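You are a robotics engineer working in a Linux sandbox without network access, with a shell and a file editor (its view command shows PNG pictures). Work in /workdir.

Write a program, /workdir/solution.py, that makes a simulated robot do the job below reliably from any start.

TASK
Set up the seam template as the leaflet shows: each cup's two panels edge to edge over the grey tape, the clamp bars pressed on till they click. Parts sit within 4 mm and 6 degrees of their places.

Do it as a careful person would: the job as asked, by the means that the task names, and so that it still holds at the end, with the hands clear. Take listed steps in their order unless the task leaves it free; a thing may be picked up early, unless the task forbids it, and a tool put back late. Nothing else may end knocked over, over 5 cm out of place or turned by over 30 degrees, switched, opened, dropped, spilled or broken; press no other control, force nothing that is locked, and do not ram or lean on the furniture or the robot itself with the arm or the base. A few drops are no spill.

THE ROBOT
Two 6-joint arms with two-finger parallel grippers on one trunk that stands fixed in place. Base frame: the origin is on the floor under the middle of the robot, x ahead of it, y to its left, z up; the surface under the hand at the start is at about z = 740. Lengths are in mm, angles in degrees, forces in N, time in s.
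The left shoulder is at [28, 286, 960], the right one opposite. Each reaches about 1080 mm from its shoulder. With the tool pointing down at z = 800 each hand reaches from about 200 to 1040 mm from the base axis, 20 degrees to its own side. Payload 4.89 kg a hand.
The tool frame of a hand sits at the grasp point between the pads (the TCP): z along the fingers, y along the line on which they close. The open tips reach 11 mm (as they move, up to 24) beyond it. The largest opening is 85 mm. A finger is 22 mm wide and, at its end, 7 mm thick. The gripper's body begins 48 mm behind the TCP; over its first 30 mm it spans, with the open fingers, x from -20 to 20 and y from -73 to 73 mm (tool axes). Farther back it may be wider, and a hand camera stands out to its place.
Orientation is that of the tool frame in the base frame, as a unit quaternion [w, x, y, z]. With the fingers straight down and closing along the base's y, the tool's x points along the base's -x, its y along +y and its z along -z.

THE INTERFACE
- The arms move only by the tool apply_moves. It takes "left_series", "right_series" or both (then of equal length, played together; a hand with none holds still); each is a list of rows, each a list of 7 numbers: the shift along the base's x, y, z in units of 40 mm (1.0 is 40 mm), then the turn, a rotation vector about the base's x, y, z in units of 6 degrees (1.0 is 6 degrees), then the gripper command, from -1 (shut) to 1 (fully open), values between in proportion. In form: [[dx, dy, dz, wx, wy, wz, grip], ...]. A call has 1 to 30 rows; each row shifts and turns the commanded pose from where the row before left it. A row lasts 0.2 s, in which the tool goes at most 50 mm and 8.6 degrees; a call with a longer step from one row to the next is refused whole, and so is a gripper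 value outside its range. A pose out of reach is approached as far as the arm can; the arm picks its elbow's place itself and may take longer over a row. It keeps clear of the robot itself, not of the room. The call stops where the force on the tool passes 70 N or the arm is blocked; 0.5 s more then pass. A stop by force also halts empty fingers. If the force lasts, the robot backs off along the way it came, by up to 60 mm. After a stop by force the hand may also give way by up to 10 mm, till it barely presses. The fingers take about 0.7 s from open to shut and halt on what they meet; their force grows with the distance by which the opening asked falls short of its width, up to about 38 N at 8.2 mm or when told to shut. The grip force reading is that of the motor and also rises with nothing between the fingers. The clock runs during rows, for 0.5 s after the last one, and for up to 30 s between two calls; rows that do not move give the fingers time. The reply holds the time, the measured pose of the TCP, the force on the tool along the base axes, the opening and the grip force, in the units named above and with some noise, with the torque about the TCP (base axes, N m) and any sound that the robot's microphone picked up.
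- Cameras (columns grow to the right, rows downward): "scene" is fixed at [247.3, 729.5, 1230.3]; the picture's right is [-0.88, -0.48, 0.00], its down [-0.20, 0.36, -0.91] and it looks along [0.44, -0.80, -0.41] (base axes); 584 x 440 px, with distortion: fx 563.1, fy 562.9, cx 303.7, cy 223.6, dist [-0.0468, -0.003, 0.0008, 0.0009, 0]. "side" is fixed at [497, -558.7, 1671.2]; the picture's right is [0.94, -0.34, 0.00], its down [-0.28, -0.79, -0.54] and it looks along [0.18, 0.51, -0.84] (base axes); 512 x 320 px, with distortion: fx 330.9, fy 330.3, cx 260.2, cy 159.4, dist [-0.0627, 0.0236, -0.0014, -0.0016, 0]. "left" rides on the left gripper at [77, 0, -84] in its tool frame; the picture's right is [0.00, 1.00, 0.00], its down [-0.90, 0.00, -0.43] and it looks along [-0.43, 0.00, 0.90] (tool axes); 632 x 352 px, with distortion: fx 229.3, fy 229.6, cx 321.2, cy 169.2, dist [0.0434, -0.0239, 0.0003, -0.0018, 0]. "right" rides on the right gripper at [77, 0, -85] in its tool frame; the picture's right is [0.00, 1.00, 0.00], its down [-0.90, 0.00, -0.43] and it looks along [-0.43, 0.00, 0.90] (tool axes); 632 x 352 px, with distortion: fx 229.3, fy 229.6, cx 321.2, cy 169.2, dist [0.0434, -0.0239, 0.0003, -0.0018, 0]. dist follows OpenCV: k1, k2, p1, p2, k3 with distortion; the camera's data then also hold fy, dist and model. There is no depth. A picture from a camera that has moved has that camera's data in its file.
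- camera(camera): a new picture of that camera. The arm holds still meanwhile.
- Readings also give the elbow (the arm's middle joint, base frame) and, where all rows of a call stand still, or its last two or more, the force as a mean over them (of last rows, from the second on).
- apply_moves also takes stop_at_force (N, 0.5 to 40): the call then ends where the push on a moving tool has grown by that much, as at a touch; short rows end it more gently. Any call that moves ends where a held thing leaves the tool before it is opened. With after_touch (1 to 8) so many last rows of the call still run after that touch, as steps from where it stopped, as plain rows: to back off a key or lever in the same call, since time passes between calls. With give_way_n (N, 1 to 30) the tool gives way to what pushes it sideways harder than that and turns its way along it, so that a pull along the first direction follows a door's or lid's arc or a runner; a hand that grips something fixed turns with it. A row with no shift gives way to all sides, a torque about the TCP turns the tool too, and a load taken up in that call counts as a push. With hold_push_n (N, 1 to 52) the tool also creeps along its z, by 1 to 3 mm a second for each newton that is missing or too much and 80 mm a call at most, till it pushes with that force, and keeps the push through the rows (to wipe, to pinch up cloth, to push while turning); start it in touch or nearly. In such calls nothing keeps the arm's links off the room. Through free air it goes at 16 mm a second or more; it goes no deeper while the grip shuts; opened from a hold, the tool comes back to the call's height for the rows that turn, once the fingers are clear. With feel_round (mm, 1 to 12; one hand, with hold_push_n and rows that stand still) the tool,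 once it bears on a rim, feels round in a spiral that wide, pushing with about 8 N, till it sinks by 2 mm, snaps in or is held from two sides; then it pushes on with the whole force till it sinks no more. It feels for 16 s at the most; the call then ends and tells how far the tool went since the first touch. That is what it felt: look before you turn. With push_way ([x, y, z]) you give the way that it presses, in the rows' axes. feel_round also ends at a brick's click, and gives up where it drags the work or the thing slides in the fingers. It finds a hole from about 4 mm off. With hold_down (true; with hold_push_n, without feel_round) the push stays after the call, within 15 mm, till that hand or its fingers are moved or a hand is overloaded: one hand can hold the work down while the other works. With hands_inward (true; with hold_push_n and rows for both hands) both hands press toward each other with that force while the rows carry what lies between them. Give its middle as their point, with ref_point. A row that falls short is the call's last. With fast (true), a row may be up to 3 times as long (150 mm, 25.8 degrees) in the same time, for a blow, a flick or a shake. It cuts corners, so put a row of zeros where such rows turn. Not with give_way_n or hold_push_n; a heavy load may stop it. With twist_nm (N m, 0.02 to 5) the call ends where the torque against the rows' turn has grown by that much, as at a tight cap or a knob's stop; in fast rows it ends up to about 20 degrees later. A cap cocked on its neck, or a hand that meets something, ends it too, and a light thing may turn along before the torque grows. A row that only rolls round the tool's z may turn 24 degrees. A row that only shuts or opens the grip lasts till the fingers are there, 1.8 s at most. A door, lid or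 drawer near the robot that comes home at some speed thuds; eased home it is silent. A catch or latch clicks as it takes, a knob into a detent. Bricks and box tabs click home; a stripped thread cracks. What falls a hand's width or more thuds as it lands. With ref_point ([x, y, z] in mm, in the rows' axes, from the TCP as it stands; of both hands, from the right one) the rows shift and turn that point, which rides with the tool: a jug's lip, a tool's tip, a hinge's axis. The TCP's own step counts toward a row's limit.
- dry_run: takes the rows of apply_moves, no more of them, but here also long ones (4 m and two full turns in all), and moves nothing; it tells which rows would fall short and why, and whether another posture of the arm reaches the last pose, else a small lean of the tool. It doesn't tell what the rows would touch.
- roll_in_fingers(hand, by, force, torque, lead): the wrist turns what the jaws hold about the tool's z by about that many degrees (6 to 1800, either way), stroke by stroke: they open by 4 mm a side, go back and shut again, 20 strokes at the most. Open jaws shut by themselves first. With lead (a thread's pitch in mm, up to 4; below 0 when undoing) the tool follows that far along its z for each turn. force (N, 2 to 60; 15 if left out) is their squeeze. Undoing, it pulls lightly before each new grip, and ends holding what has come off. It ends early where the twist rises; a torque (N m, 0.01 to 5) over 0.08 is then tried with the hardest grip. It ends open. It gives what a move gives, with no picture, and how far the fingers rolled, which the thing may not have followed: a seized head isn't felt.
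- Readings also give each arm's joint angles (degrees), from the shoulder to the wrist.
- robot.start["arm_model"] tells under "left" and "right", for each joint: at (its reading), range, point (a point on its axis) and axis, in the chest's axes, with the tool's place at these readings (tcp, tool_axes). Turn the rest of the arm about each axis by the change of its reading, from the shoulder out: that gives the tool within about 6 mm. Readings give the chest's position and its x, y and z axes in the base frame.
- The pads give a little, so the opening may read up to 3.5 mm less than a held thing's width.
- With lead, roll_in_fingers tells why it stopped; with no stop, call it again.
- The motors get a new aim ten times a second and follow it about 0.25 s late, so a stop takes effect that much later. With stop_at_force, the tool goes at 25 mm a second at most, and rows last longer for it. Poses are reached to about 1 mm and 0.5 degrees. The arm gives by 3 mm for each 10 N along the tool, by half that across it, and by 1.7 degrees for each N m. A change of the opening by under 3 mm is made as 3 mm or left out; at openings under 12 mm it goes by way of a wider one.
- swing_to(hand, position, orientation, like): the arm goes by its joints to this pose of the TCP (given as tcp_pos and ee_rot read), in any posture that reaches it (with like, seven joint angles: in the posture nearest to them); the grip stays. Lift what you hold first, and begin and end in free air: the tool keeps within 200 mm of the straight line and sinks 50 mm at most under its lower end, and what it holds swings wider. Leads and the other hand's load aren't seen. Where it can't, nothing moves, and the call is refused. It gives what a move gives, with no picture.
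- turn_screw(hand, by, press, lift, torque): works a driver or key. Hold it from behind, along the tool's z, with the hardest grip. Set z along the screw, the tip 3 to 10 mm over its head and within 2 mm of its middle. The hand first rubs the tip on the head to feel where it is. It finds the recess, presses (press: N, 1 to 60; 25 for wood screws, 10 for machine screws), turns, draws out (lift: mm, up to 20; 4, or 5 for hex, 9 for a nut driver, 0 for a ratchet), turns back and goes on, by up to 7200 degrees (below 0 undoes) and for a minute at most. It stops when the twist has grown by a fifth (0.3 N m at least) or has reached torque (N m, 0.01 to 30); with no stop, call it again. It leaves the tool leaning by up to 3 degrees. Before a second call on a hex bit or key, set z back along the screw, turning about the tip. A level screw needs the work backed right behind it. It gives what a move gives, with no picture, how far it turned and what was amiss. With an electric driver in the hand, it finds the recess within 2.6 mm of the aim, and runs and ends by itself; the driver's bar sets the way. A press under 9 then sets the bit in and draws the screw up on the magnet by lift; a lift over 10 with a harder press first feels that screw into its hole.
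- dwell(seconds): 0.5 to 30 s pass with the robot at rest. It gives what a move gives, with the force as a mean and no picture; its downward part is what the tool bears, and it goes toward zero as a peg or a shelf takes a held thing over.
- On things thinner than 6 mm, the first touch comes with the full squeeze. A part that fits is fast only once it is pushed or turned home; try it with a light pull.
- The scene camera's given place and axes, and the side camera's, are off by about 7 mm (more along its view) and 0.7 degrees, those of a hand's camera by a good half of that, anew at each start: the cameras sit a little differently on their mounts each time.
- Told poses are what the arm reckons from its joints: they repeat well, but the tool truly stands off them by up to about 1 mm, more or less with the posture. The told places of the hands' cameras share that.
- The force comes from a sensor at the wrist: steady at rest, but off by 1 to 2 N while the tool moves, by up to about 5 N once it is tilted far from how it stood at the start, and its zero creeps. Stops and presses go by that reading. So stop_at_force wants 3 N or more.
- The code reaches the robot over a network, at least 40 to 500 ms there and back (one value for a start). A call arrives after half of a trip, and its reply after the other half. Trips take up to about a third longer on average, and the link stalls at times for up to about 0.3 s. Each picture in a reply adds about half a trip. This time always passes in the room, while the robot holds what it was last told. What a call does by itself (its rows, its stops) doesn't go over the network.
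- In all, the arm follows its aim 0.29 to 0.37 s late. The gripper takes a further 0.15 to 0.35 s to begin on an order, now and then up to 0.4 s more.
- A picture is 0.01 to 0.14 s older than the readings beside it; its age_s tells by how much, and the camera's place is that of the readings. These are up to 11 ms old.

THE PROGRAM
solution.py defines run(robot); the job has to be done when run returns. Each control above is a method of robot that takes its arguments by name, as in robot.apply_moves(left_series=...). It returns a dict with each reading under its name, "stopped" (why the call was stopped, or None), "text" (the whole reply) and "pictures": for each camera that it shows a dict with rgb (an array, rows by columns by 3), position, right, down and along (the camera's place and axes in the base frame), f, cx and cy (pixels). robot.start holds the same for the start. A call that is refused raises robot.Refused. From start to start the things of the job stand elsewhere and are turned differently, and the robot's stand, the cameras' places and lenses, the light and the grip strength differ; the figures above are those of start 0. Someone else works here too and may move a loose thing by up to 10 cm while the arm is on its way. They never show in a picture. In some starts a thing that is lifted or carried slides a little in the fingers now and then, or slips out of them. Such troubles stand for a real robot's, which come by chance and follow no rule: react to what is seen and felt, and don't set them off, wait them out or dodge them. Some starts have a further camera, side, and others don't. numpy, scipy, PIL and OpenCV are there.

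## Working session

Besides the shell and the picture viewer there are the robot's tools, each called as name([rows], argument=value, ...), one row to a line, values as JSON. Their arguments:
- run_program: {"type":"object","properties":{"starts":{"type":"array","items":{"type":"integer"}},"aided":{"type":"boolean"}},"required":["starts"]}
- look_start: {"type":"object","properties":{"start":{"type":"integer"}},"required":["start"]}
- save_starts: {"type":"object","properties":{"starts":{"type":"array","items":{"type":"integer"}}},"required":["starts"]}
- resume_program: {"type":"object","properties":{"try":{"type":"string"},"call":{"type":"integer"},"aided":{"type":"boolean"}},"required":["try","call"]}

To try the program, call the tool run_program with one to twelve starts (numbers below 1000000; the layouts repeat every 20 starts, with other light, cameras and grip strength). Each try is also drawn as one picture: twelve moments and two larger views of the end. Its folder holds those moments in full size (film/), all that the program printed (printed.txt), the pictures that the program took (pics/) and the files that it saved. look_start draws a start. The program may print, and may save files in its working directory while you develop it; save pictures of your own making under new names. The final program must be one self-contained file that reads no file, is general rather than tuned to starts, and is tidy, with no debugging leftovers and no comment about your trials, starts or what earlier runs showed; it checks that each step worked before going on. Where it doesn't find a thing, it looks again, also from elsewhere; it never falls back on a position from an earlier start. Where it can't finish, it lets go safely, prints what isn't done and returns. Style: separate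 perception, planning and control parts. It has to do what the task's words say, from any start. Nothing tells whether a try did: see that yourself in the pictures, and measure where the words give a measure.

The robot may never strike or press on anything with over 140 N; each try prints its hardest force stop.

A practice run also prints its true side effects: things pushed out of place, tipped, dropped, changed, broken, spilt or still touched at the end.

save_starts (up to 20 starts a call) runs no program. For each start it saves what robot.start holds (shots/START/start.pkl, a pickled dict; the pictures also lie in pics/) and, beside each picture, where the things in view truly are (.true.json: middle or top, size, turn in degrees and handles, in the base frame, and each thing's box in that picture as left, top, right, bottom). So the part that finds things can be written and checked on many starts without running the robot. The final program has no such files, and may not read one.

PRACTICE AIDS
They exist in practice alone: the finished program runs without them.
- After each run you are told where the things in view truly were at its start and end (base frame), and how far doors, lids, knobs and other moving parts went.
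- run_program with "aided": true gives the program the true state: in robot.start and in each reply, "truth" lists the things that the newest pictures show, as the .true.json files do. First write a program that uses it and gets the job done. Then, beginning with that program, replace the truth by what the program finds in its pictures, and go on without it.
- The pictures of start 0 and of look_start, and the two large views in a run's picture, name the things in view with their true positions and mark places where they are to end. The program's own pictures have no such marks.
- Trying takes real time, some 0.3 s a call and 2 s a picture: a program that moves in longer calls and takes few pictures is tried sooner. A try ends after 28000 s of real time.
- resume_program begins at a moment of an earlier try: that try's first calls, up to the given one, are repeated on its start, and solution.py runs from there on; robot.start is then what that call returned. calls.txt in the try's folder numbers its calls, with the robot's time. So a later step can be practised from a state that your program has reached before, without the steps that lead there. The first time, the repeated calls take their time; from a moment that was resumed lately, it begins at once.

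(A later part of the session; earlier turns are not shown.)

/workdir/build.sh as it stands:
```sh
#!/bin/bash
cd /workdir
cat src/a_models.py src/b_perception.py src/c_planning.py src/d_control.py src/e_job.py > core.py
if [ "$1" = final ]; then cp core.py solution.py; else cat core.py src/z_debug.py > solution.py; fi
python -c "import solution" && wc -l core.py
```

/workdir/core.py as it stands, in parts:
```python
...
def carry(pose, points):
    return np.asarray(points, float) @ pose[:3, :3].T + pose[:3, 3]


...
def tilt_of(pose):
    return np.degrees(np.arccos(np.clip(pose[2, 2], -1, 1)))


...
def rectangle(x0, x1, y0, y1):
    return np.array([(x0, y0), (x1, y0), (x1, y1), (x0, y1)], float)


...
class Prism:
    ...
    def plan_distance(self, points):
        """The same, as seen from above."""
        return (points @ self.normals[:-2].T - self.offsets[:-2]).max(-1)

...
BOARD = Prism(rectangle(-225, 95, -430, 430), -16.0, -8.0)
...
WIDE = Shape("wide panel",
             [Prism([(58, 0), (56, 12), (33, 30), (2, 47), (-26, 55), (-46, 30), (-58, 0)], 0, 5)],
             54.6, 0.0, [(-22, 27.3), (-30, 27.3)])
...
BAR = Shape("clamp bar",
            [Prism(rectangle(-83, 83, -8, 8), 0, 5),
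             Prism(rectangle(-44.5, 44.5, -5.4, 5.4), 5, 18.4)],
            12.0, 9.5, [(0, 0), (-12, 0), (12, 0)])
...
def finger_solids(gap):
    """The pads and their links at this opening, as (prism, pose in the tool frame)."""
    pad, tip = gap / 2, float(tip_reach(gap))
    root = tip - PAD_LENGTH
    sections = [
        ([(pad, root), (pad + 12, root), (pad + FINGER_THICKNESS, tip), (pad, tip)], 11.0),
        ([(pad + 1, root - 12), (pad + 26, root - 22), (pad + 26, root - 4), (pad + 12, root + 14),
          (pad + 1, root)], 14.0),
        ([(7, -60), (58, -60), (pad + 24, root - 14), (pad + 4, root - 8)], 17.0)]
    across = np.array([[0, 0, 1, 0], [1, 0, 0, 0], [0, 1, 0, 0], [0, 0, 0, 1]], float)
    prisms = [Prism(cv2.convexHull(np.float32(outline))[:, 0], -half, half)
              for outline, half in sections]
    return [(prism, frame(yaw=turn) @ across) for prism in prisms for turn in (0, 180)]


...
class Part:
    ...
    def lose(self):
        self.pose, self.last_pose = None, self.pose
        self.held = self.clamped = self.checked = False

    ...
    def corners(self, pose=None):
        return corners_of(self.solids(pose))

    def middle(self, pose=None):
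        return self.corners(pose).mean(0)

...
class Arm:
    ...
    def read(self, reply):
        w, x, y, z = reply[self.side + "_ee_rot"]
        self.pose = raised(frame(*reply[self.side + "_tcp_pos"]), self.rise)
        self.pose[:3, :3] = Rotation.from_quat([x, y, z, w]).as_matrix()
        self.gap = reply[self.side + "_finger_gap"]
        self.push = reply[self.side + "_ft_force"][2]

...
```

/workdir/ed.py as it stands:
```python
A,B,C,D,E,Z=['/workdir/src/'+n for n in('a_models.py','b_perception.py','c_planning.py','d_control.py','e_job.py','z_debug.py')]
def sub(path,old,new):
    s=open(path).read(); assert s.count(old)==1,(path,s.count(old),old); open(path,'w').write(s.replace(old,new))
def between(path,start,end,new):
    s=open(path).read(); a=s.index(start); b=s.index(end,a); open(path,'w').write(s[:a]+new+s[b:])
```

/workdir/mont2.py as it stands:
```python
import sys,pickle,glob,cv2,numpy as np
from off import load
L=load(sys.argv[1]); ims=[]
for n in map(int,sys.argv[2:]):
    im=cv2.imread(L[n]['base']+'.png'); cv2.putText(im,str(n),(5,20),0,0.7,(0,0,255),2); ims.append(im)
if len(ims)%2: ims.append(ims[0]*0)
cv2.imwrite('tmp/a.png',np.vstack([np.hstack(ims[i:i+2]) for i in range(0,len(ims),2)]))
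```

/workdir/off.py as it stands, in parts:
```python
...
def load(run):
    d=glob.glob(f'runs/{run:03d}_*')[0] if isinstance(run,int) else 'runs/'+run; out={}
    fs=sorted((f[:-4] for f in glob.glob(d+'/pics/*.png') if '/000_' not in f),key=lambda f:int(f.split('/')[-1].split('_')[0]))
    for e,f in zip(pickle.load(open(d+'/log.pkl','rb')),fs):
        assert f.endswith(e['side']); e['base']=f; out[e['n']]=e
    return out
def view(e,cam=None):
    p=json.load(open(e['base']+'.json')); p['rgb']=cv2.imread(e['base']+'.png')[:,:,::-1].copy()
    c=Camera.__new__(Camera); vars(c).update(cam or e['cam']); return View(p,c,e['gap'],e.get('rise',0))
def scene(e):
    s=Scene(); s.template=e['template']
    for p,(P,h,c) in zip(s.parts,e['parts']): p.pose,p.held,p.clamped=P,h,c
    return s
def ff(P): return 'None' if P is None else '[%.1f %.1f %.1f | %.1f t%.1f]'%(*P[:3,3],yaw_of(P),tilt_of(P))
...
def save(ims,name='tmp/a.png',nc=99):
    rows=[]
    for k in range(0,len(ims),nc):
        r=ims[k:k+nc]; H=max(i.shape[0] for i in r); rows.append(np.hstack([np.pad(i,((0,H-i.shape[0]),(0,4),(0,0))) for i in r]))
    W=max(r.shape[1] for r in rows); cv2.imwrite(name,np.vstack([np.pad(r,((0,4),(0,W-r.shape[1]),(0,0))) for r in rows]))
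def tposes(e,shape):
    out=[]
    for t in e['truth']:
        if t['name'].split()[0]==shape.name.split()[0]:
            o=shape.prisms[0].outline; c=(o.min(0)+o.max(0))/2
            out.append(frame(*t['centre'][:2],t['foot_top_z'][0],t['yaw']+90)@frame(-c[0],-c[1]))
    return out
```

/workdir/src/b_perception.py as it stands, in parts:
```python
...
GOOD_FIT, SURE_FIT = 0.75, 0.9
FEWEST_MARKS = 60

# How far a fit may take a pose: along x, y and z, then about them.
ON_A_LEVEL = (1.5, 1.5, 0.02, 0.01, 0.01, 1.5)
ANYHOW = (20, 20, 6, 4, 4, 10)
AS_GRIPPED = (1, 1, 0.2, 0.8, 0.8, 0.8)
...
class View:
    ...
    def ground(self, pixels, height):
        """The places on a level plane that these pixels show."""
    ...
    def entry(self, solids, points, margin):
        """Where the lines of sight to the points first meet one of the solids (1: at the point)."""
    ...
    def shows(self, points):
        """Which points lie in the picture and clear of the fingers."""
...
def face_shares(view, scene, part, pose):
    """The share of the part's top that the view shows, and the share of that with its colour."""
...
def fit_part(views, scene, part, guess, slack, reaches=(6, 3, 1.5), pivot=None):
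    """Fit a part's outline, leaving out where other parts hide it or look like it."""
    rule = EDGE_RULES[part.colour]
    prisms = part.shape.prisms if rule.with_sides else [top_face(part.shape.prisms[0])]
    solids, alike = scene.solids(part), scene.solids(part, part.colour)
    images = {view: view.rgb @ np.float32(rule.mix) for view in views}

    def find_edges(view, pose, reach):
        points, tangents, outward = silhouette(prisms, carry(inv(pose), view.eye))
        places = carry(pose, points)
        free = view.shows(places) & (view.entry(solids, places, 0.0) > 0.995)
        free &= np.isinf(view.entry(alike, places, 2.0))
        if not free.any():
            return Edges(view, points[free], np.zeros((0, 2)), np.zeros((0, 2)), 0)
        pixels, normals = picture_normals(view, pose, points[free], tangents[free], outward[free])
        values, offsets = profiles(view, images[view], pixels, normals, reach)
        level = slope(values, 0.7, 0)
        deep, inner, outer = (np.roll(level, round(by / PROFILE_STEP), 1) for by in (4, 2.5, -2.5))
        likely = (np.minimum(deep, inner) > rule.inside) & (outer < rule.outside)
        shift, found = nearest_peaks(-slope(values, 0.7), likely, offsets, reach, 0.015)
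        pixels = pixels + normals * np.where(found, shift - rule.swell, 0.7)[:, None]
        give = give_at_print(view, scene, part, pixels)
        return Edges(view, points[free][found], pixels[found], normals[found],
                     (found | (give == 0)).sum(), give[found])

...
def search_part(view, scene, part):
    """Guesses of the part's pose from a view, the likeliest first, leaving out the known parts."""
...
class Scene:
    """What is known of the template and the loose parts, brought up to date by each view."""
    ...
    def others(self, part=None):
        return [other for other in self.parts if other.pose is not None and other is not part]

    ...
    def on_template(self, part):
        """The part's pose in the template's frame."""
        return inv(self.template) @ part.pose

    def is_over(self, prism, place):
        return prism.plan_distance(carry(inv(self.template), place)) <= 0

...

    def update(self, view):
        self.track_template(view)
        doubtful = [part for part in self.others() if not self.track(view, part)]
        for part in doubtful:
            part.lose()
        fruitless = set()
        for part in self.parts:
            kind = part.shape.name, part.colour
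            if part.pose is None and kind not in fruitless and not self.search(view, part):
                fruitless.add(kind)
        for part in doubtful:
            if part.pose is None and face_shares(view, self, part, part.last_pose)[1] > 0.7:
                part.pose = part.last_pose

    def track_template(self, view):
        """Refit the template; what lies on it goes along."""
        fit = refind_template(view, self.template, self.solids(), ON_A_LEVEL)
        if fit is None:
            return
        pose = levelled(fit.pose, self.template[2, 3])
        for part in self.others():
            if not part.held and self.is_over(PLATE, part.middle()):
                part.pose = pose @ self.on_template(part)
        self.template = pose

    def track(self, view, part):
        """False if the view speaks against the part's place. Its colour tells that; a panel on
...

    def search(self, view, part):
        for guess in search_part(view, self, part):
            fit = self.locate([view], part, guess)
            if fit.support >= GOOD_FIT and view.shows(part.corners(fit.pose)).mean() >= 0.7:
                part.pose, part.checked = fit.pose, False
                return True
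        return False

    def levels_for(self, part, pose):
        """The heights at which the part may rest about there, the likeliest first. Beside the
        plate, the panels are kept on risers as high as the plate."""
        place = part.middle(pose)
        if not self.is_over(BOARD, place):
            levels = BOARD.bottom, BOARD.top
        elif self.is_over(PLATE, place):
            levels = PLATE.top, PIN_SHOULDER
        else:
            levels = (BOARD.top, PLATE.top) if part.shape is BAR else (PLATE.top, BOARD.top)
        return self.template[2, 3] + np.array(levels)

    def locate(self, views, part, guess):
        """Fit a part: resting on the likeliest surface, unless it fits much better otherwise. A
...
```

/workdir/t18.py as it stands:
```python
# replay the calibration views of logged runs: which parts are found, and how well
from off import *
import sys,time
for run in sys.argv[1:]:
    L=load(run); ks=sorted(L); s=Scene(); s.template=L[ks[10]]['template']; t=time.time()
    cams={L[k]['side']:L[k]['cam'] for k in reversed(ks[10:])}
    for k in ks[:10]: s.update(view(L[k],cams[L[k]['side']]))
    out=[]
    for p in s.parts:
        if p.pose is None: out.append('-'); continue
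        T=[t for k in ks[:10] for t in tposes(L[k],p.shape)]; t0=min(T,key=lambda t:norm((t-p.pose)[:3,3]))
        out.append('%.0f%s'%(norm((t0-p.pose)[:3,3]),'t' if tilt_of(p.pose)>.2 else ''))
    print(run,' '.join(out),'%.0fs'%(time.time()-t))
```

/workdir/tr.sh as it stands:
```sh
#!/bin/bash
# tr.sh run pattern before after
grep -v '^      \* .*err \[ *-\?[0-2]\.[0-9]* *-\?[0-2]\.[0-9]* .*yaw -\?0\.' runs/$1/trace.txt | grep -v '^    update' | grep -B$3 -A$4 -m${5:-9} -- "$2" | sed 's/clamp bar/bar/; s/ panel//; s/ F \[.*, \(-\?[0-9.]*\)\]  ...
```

```bash
cd /workdir && ./tr.sh 018_start47 PRE 0 46 1; grep -n "^Trying\|DRAG\|^> clamp\|^> push" runs/018_start47/trace.txt | cut -c1-170
```

```text
PRE pop
> recover
  #1 557s l n3 g- [736.3, 207.1, 795.1] Fz 0.4 gap 27.2   
  #2 559s l n4 g- [736.3, 206.9, 805.6] Fz -0.3 gap 27.2   
  #3 561s l n5 g- [736.1, 207.0, 865.9] Fz -0.5 gap 84.8   
  #4 picture left
    locate black wide 1 [733.1 184.3 756.0 | -0.5 t0.0] on T [-1.4 129.3 -0.0 | -0.6 t0.0] sup 0.00/12 err [-0.6 -2.2  0.5] yaw -0.5 tilt 0
      * 0 black wide [734.0 186.9 756.0 | 0.4 t0.0] -> [735.1 199.2 756.0 | -179.3 t0.0] err [  1.4 -42.3   0.5] yaw 0.7 tilt 0
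> inspect black
  #5 564s l n5 g- [734.7, 184.7, 820.8] Fz 0.4 gap 84.8   
  #6 picture left
    locate black wide 1 [736.2 198.8 755.5 | -179.2 t3.5] on T [1.7 143.8 -0.5 | -179.3 t3.5] sup 0.83/29 err [  2.7 -42.7  -0.1] yaw 0.8 tilt 0
  #7 566s l n5 g- [734.8, 139.9, 850.8] Fz -0.3 gap 84.8   
  #8 picture left
    locate black wide 2 [734.2 199.1 759.8 | -179.9 t6.0] on T [-0.3 144.1 3.8 | 180.0 t6.0] sup 0.83/104 err [  0.4 -42.4   3.6] yaw 0.1 tilt 0
  #9 568s l n5 g- [735.1, 184.5, 820.5] Fz 0.2 gap 84.8   
    locate black slim 1 [734.7 186.4 756.0 | 0.4 t0.0] on T [0.2 131.4 -0.0 | 0.3 t0.0] sup 1.00/59 err [-1.1 -0.1  0.5] yaw 0.4 tilt 0
> fetch black wide [0.0 128.0 0.0 | 0.0 t0.0]
> clear_way black wide [0.0 128.0 0.0 | 0.0 t0.0]
> examine bar
  #10 570s l n4 g- [734.6, 207.4, 844.6] Fz 0.2 gap 84.8   
  #11 picture left
    locate black wide 1 [734.3 198.9 756.0 | -179.2 t0.0] on T [0.1 144.1 -0.0 | -179.3 t0.0] sup 0.00/11 err [  0.7 -42.6   0.5] yaw 0.8 tilt 0
    locate bar 1 [734.4 207.0 761.0 | 0.3 t0.0] on T [0.2 152.2 5.0 | 0.1 t0.0] sup 1.00/53 err [-0.6 -0.  -1.5] yaw 0.3 tilt 0
> clear_way black wide [0.0 128.0 0.0 | 0.0 t0.0]
> examine black wide
  #12 573s l n4 g- [731.1, 174.3, 828.9] Fz 0.4 gap 84.8   
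  #13 picture left
    locate black wide 1 [734.4 199.5 759.6 | -179.5 t6.1] on T [0.1 144.4 3.6 | -179.6 t6.1] sup 0.87/52 err [  0.7 -42.    3.2] yaw 0.5 tilt 0
  #14 575s l n5 g- [731.2, 128.8, 859.3] Fz -0.4 gap 84.8   
  #15 picture left
    locate black wide 2 [735.0 199.7 758.4 | -179.4 t6.8] on T [0.8 144.5 2.4 | -179.5 t6.8] sup 0.79/107 err [  1.5 -41.9   2.1] yaw 0.6 tilt 0
  #16 577s l n5 g- [731.8, 174.1, 829.1] Fz 0.4 gap 84.8   
> clear_way black wide [0.0 128.0 0.0 | 0.0 t0.0]
> drag black wide [0.8 136.5 0.0 | -179.5 t0.0]
  #17 580s l n4 g- [732.7, 174.7, 809.8] Fz 0.7 gap 0.0   
  #18 582s l n5 g6.0 [733.3, 174.8, 790.4] Fz 0.4 gap 0.0   
  #19 584s l n15 g3.5 [733.1, 174.8, 784.8] Fz 1.3 gap 0.0  TOUCH 
  #20 587s l n10 g12.0 [734.0, 168.8, 784.6] Fz 5.8 gap 0.0   
> examine black wide
  #21 589s l n6 g- [732.9, 167.3, 808.0] Fz 0.0 gap 0.0   
  #22 591s l n4 g- [732.4, 166.5, 825.3] Fz 0.0 gap 84.8   
  #23 picture left
    locate black wide 1 [733.2 190.1 756.0 | 179.9 t0.0] on T [-1.1 134.9 -0.0 | 179.8 t0.0] sup 0.15/68 err [ -0.8 -51.4   0.5] yaw -0.1 tilt 0
  DRAG black wide [0.8 144.5 2.4 | -179.5 t6.8] goal [0.8 136.5 0.0 | -179.5 t0.0] got None
> find black wide
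  #24 593s l n5 g- [734.8, 191.9, 885.7] Fz -0.4 gap 84.8   
51:  DRAG black wide panel [0.8 144.5 2.4 | -179.5 t6.8] goal [0.8 136.5 0.0 | -179.5 t0.0] got None
184:Trying again: the black wide panel can't be got at.
239:Trying again: the black wide panel is nowhere to be seen.
327:Trying again: the black wide panel is nowhere to be seen.
406:Trying again: the black wide panel is nowhere to be seen.
441:  DRAG black slim panel [0.2 131.4 -0.0 | 0.3 t0.0] goal [0.2 116.4 0.0 | 0.3 t0.0] got [0.8 110.2 0.0 | 0.1 t0.0]
491:  DRAG black wide panel [450.4 -241.8 -16.0 | 82.8 t0.0] goal [450.4 -233.8 -16.0 | 82.8 t0.0] got None
527:> push_seam_shut black
540:> clamp black [0.0 152.0 5.0 | 0.0 t0.0]
565:> clamp black [0.0 108.0 5.0 | 0.0 t0.0]
594:> clamp beige [0.0 22.0 5.0 | 0.0 t0.0]
620:> clamp beige [0.0 -22.0 5.0 | 0.0 t0.0]
646:> clamp pink [0.0 -108.0 5.0 | 0.0 t0.0]
670:> clamp pink [0.0 -152.0 5.0 | 0.0 t0.0]
```

```bash
cd /workdir && sed -n 1,2p off.py >/dev/null; sed -i "s/fs=sorted((f\[:-4\] for f in glob.glob(d+'\/pics\/\*.png') if '\/000_' not in f)/fs=sorted((f[:-4] for f in glob.glob(d+'\/pics\/*.png') if '\/000_' not in f)/" off.py; ls runs/018_start47/pics | head -8; grep -n "0 black wide" runs/018_start47/trace.txt | cut -c1-150 | head -30; sed -n 440,492p runs/018_start47/trace.txt | grep -v update | grep -v "^  #.* n[0-9]" | cut -c1-160
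```

```text
335_left.json
335_left.png
336_right.json
336_right.png
340_left.json
340_left.png
342_left.json
342_left.png
9:      * 0 black wide panel [734.0 186.9 756.0 | 0.4 t0.0] -> [735.1 199.2 756.0 | -179.3 t0.0] err [  1.4 -42.3   0.5] yaw 0.7 tilt 0
106:      * 0 black wide panel None -> [1012.7 -445.7 740.0 | 107.2 t0.0] err [ 250.5 -405.8  -15.5] yaw -72.8 tilt 0
112:      * 0 black wide panel [1012.7 -445.7 740.0 | 107.2 t0.0] -> None 
166:      * 0 black wide panel None -> [995.5 -439.5 752.2 | 112.9 t2.0] err [ 234.2 -402.3   -3.4] yaw -67.1 tilt 0
172:      * 0 black wide panel [995.5 -439.5 752.2 | 112.9 t2.0] -> None 
177:      * 0 black wide panel None -> [1372.6 -519.1 743.7 | 112.3 t2.1] err [ 611.2 -481.6  -11.7] yaw -67.7 tilt 0
183:      * 0 black wide panel [1372.6 -519.1 743.7 | 112.3 t2.1] -> None 
256:      * 0 black wide panel None -> [856.8 -16.2 756.0 | 105.7 t0.0] err [94.3 24.4  0.5] yaw -74.3 tilt 0
262:      * 0 black wide panel [856.8 -16.2 756.0 | 105.7 t0.0] -> None 
347:      * 0 black wide panel None -> [1162.5 -24.5 740.0 | 107.6 t0.0] err [400.3  15.2 -15.5] yaw -72.4 tilt 0
353:      * 0 black wide panel [1162.5 -24.5 740.0 | 107.6 t0.0] -> None 
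420:      * 0 black wide panel None -> [1151.2 -21.1 748.8 | 111.4 t1.6] err [389.6  16.8  -6.6] yaw -68.6 tilt 0
426:      * 0 black wide panel [1151.2 -21.1 748.8 | 111.4 t1.6] -> [1185.5 -183.8 740.0 | 82.0 t0.0] err [ 422.3 -132.   -15.5] yaw 82.0 tilt 0
499:      * 0 black wide panel None -> [734.1 186.2 756.0 | 0.2 t0.0] err [-0.  -0.3  0.5] yaw 0.2 tilt 0
    locate black slim panel 1 [736.6 165.1 756.0 | 0.2 t0.0] on T [0.8 110.2 0.0 | 0.1 t0.0] sup 0.98/116 err [-0.3 -0.4  0.5] yaw 0.2 tilt 0
  DRAG black slim panel [0.2 131.4 -0.0 | 0.3 t0.0] goal [0.2 116.4 0.0 | 0.3 t0.0] got [0.8 110.2 0.0 | 0.1 t0.0]
> clear_way black wide panel [0.0 128.0 0.0 | 0.0 t0.0]
> fetch clamp bar [-205.0 140.0 -8.0 | 90.0 t0.0]
> examine clamp bar
  #239 picture left
    locate clamp bar 1 [734.5 207.0 761.0 | 0.2 t0.0] on T [0.2 152.1 5.0 | 0.1 t0.0] sup 1.00/54 err [-0.5  0.  -1.5] yaw 0.2 tilt 0
  #246 picture left
    held clamp bar ('change [-0.  -0.1  0.3] [-1.2  0.1  0.1]', 'err [-0.9  0.5 -1.4] yaw 0.2 tilt 1')
> set_down
> clear_way black wide panel [0.0 128.0 0.0 | 0.0 t0.0]
> drag black wide panel [450.4 -233.8 -16.0 | 82.8 t0.0]
> examine black wide panel
  #271 picture right
    locate black wide panel 1 [1185.2 -176.5 740.0 | 82.9 t0.0] on T [450.4 -233.8 -16.0 | 82.8 t0.0] sup 0.00/20 err [ 421.9 -125.2  -15.5] yaw 82.9 tilt 0
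  DRAG black wide panel [450.4 -241.8 -16.0 | 82.8 t0.0] goal [450.4 -233.8 -16.0 | 82.8 t0.0] got None
> find black wide panel
```

```bash
cd /workdir && grep -n "picture" runs/018_start47/trace.txt | awk -F: '$1>=100 && $1<=107 || $1>=250 && $1<=257 || $1>=418 && $1<=427' ; sed -n 492,499p runs/018_start47/trace.txt | cut -c1-140;  sed -n 478,490p runs/018_start47/trace.txt | cut -c1-140; python - <<'E'
s=open('off.py').read()
s=s.replace("        assert f.endswith(e['side']); e['base']=f; out[e['n']]=e","        assert f.endswith(e['side']); e['base']=f\n        if e['n']>0: out[e['n']]=e")
open('off.py','w').write(s)
E
```

```text
100:  #51 picture left
104:  #54 picture right
251:  #134 picture right
254:  #136 picture right
418:  #226 picture right
424:  #228 picture right
> find black wide panel
  #272 1191s r n15 g- [564.8, 55.5, 926.3] F [-0.3, -0.7, 0.2] gap 85.2   
  #273 picture right
    update 2.4s template [735.2 55.0 756.0 | 0.1 t0.0]
  #274 1196s r n7 g- [714.3, 55.6, 925.8] F [-0.3, -0.8, 0.2] gap 85.2   
  #275 picture right
    update 1.5s template [735.7 54.8 756.0 | 0.1 t0.0]
      * 0 black wide panel None -> [734.1 186.2 756.0 | 0.2 t0.0] err [-0.  -0.3  0.5] yaw 0.2 tilt 0
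  #262 1172s r n30 g3.5 [971.4, -247.0, 840.8] F [-0.3, -0.9, 0.5] gap 0.0   
  #263 1173s r n30 g3.5 [973.2, -246.3, 838.3] F [0.2, -1.1, 0.4] gap 0.0   
  #264 1175s r n30 g3.5 [974.7, -246.0, 836.9] F [0.1, -1.3, 1.1] gap 0.0   
  #265 1177s r n30 g3.5 [976.1, -244.9, 834.7] F [-0.4, -0.7, 0.7] gap 0.0   
  #266 1179s r n30 g3.5 [978.0, -243.5, 833.1] F [-0.2, -0.4, 0.4] gap 0.0   
  #267 1181s r n30 g3.5 [978.8, -242.9, 831.3] F [0.2, -1.1, 0.6] gap 0.0   
  #268 1182s r n13 g3.5 [980.6, -242.0, 829.0] F [0.1, -0.7, 0.7] gap 0.0   
  #269 1185s r n10 g12.0 [981.4, -234.2, 811.5] F [-0.3, -0.8, 0.6] gap 0.0   
> examine black wide panel
  #270 1187s r n8 g- [981.8, -233.6, 810.8] F [0.0, -0.9, -0.2] gap 85.2   
  #271 picture right
    update 0.0s template [734.3 56.1 756.0 | 0.1 t0.0]
    locate black wide panel 1 [1185.2 -176.5 740.0 | 82.9 t0.0] on T [450.4 -233.8 -16.0 | 82.8 t0.0] sup 0.00/20 err [ 421.9 -125.2  -15.5]
```

```bash
cd /workdir && python mont2.py 018_start47 54 136 228 4
```

```text
(no output)
```

View /workdir/tmp/a.png

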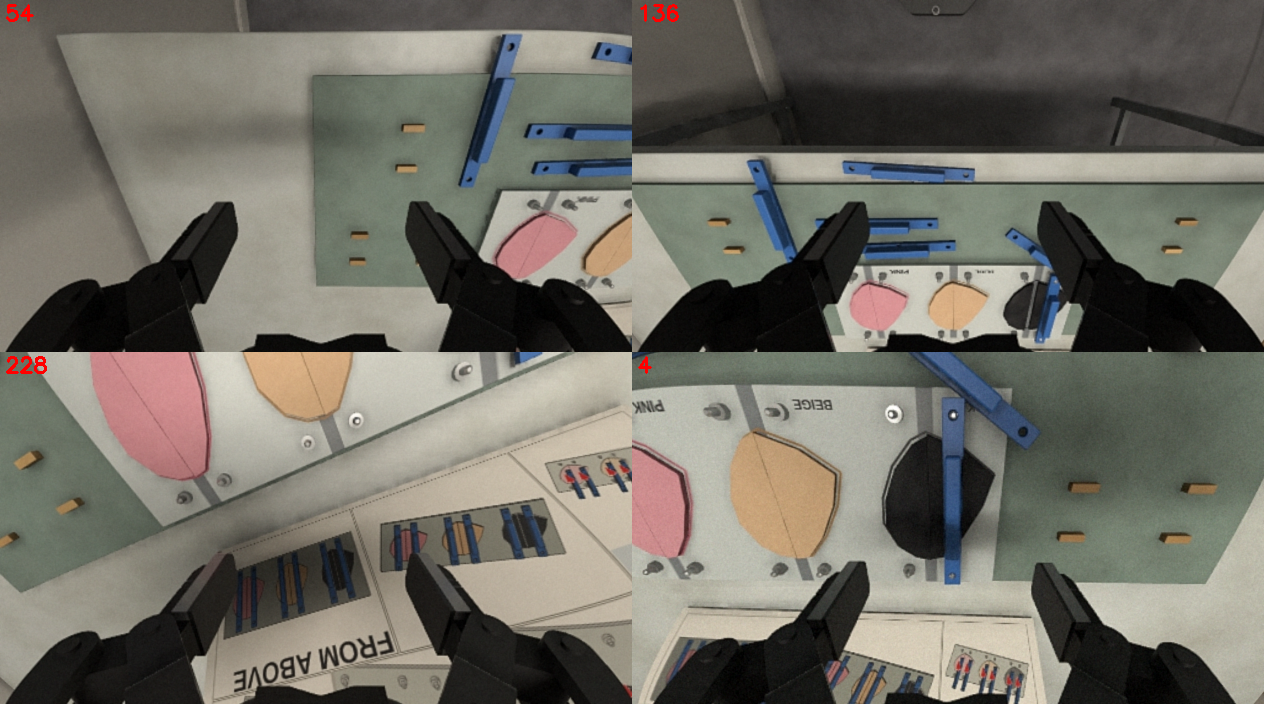

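```bash
cd /workdir && python - <<'E'
from ed import *
sub(A,'''        ([(7, -60), (58, -60), (pad + 24, root - 14), (pad + 4, root - 8)], 17.0)]''','''        ([(7, -60), (58, -60), (pad + 24, root - 14), (pad + 4, root - 8)], 17.0),
        (rectangle(0, 30, -90, -59), 37.0)]''')
sub(A,'"""The pads and their links at this opening, as (prism, pose in the tool frame)."""','"""The pads, their links and the palm at this opening, as (prism, pose in the tool frame)."""')
sub(B,'''    images = {view: view.rgb @ np.float32(rule.mix) for view in views}
''','''    margin = 0.0 if part.shape is BAR else 2.0
    images = {view: view.rgb @ np.float32(rule.mix) for view in views}
''')
sub(B,"(view.entry(solids, places, 0.0) > 0.995)","(view.entry(solids, places, margin) > 0.995)")
between(B,'    def update(self','    def track_template','''    def update(self, view):
        """Parts that went astray are looked for first, as they may hide others."""
        self.track_template(view)
        self.search_missing(view, [part for part in self.parts if part.last_pose is not None])
        doubtful = [part for part in self.others() if not self.track(view, part)]
        for part in doubtful:
            part.lose()
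        self.search_missing(view, [part for part in reversed(self.parts)
                                   if part in doubtful or part.last_pose is None])
        for part in doubtful:
            if part.pose is None and face_shares(view, self, part, part.last_pose)[1] > 0.7:
                part.pose = part.last_pose

''')
between(B,'    def search(self','    def levels_for','''    def search(self, view, part):
        for guess in search_part(view, self, part):
            fit = self.locate([view], part, guess)
            if (fit.support >= GOOD_FIT and view.shows(part.corners(fit.pose)).mean() >= 0.7
                    and self.is_over(BOARD, part.middle(fit.pose), STRAY)):
                part.pose, part.checked = fit.pose, False
                return True
        return False

    def search_missing(self, view, parts):
        fruitless = set()
        for part in parts:
            kind = part.shape.name, part.colour
            if part.pose is None and kind not in fruitless and not self.search(view, part):
                fruitless.add(kind)

''')
sub(B,'''    def is_over(self, prism, place):
        return prism.plan_distance(carry(inv(self.template), place)) <= 0''','''    def is_over(self, prism, place, margin=0.0):
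        return prism.plan_distance(carry(inv(self.template), place)) <= margin''')
sub(B,"FEWEST_MARKS = 60\n","FEWEST_MARKS = 60\n\n# How far beside the board the parts are looked for.\nSTRAY = 140.0\n")
E
./build.sh; cat > t22.py <<'E'
from off import *
L=load('018_start47'); ims=[]
for n in (54,19+4):
    v=view(L[n]); U,V=np.meshgrid(np.arange(632.),np.arange(352.)); P=v.ground(np.c_[U.ravel(),V.ravel()],700); sh=v.shows(P).reshape(U.shape)
    im=cv2.imread(L[n]['base']+'.png'); im[~sh,2]=np.minimum(im[~sh,2].astype(int)+90,255); ims.append(im[170:])
save(ims)
e=L[4]; s=scene(e); s.template=e['template']
for p in s.parts:
    if p.pose is None: p.last_pose=np.eye(4)
s.update(view(e)); print([ff(s.on_template(p)) if p.pose is not None else None for p in s.parts[:2]+s.bars])
E
python t22.py; python t18.py 011_start2 011_start3 011_start6 011_start9 012_start20 2>&1 | tail -6
```

```text
1793 core.py
['[-0.8 131.5 -0.0 | 0.4 t0.0]', '[0.5 131.5 -0.0 | 0.5 t0.0]', '[0.2 152.1 5.0 | 0.1 t0.0]', '[-164.2 -107.8 -8.0 | 90.4 t0.0]', '[-102.6 144.3 -1.1 | 48.9 t2.4]', '[-242.2 -58.0 -16.0 | 86.3 t0.0]', '[-176.1 -239.8 -8.0 | -0.7 t0.0]', '[-120.0 -80.9 -8.0 | 92.0 t0.0]']
011_start2 1 1 - 587t 473t 561t 2 0 2 3 1 3 28s
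011_start3 2 2 562t 585t 492 559t 6 2 2 3 4 4 20s
011_start6 1 1 - 586t - 558t 1 3 1 4 4 1 22s
011_start9 0 1 - 586t - 559t 1 3 1 2 3 3 24s
012_start20 1 1 561t 585t - 559t 1 1 1 1 1 4 21s
```

View /workdir/tmp/a.png

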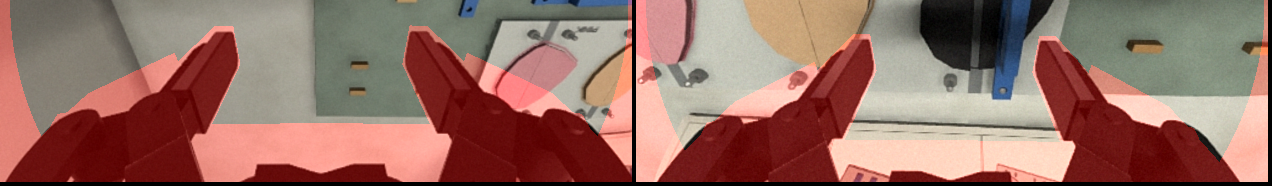

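```bash
cd /workdir && python - <<'E'
from ed import *
sub(A,"rectangle(0, 30, -90, -59)","rectangle(0, 30, -90, -63)")
E
./build.sh; cat > t23.py <<'E'
from off import *
import sys
rows=[]
for run in sys.argv[1:]:
    L=load(run); ks=sorted(L); cams={L[k]['side']:L[k]['cam'] for k in reversed(ks[10:])}
    for k in ks[:10]:
        s=Scene(); s.template=L[ks[10]]['template']; v=view(L[k],cams[L[k]['side']]); s.track_template(v)
        for p in s.parts[:6]:
            if s.search(v,p):
                T=[t for kk in ks[:10] for t in tposes(L[kk],p.shape)]; d=min(norm((t-p.pose)[:3,3]) for t in T)
                f=s.locate([v],p,p.pose); c=carry(inv(s.template),p.corners())
                rows.append((d>15,p.shape is WIDE,f.support,f.count,tilt_of(p.pose),c[:,2].min(),norm(v.eye-p.middle()))); p.pose=None
R=np.array(rows,float); print('ghosts'); print(R[R[:,0]>0][:,1:]); G=R[R[:,0]==0]; print(len(G),'true; lowest supports',np.sort(G[:,2])[:8],'tilted',G[G[:,4]>.2][:,1:])
E
python t23.py 011_start2 011_start3 011_start6 012_start20
```

```text
1793 core.py
ghosts
[[  0.     0.77 114.     9.56   4.17 321.41]
 [  0.     0.76 104.    10.08   7.02 258.74]
 [  1.     0.73 114.     2.97  21.53 510.23]
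 [  1.     0.82 103.    10.35   2.55 275.24]
 [  0.     0.78 114.     9.33   7.36 318.27]
 [  0.     0.77 104.     9.42   9.55 259.08]
 [  1.     0.81 114.     4.27  19.74 508.34]
 [  1.     0.76 112.     8.13  -5.85 339.1 ]
 [  1.     0.84  86.     0.    -0.   391.49]
 [  0.     0.76 114.     9.28   5.9  319.54]
 [  0.     0.77 114.     8.72   7.56 262.55]
 [  0.     0.79 116.     5.06  -2.44 293.7 ]
 [  1.     0.8  114.     3.25  19.5  514.61]
 [  1.     0.77 103.    15.7  -11.69 291.85]
 [  1.     0.84  89.     3.26  -2.93 303.56]
 [  0.     0.76 114.     9.19   5.05 316.69]
 [  0.     0.75 114.     8.81   8.06 257.68]
 [  0.     0.85 112.     7.22  -4.93 290.29]
 [  1.     0.87 114.     3.43  19.94 518.14]
 [  1.     0.76 112.     8.27  -6.54 347.54]]
39 true; lowest supports [0.88 0.91 0.92 0.92 0.96 0.96 0.96 0.96] tilted []
```

```bash
cd /workdir && python - <<'E'
from ed import *
between(B,'    def search(self','    def levels_for','''    def search(self, view, part):
        """Look all over the view for the part. While its mate is missing too, one panel of a pair
        could be taken for the other, so the fit then has to be sure."""
        lone = all(mate.pose is None for mate in self.pairs.get(part.colour, ()))
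        least = SURE_FIT if lone and part.shape is not BAR else GOOD_FIT
        for guess in search_part(view, self, part):
            fit = self.locate([view], part, guess)
            middle = part.middle(fit.pose)
            if (fit.support >= least and view.shows(part.corners(fit.pose)).mean() >= 0.7
                    and norm(middle - view.eye) < SIGHT and self.is_over(BOARD, middle, STRAY)):
                part.pose, part.checked = fit.pose, False
                return True
        return False

    def search_missing(self, view, parts):
        fruitless = set()
        for part in sorted(parts, key=lambda part: part.shape is not BAR):
            kind = part.shape.name, part.colour
            if part.pose is None and kind not in fruitless and not self.search(view, part):
                fruitless.add(kind)

''')
sub(B,'''        self.search_missing(view, [part for part in reversed(self.parts)
                                   if part in doubtful or part.last_pose is None])''','''        self.search_missing(view, [part for part in self.parts
                                   if part in doubtful or part.last_pose is None])''')
sub(B,"# How far beside the board the parts are looked for.\nSTRAY = 140.0\n","# How far from the camera, and how far beside the board, the parts are looked for.\nSIGHT, STRAY = 460.0, 140.0\n")
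E
./build.sh; python t18.py 011_start2 011_start3 011_start4 011_start5 & python t18.py 011_start6 011_start9 012_start20 011_start7 & python t18.py 011_start8 011_start10 011_start11 011_start12; wait; nproc
```

```text
1798 core.py
011_start8 1 2 1 1 1 2 2 2 1 1 1 2 46s
011_start10 1 1 0 1 1 1 2 3 1 1 2 1 47s
011_start11 1 1 1 1 1 1 1 3 3 3 2 1 48s
011_start12 1 1 1 1 0 2 1 1 3 3 2 1 44s
011_start6 1 1 1 1 2 1 1 4 4 1 3 1 43s
011_start9 0 1 0 1 0 1 3 3 2 1 3 1 45s
012_start20 1 1 1 2 1 1 4 1 1 1 1 1 51s
011_start7 1 1 2 1 2 1 1 3 4 1 3 1 48s
011_start2 1 1 1 1 1 1 3 1 3 2 0 2 58s
011_start3 2 2 2 2 2 2 4 4 3 2 2 6 44s
011_start4 2 0 2 1 2 1 4 1 1 4 1 2 53s
011_start5 1 1 5t 1 1 1 3 2 3 1 2 1 37s
2
```

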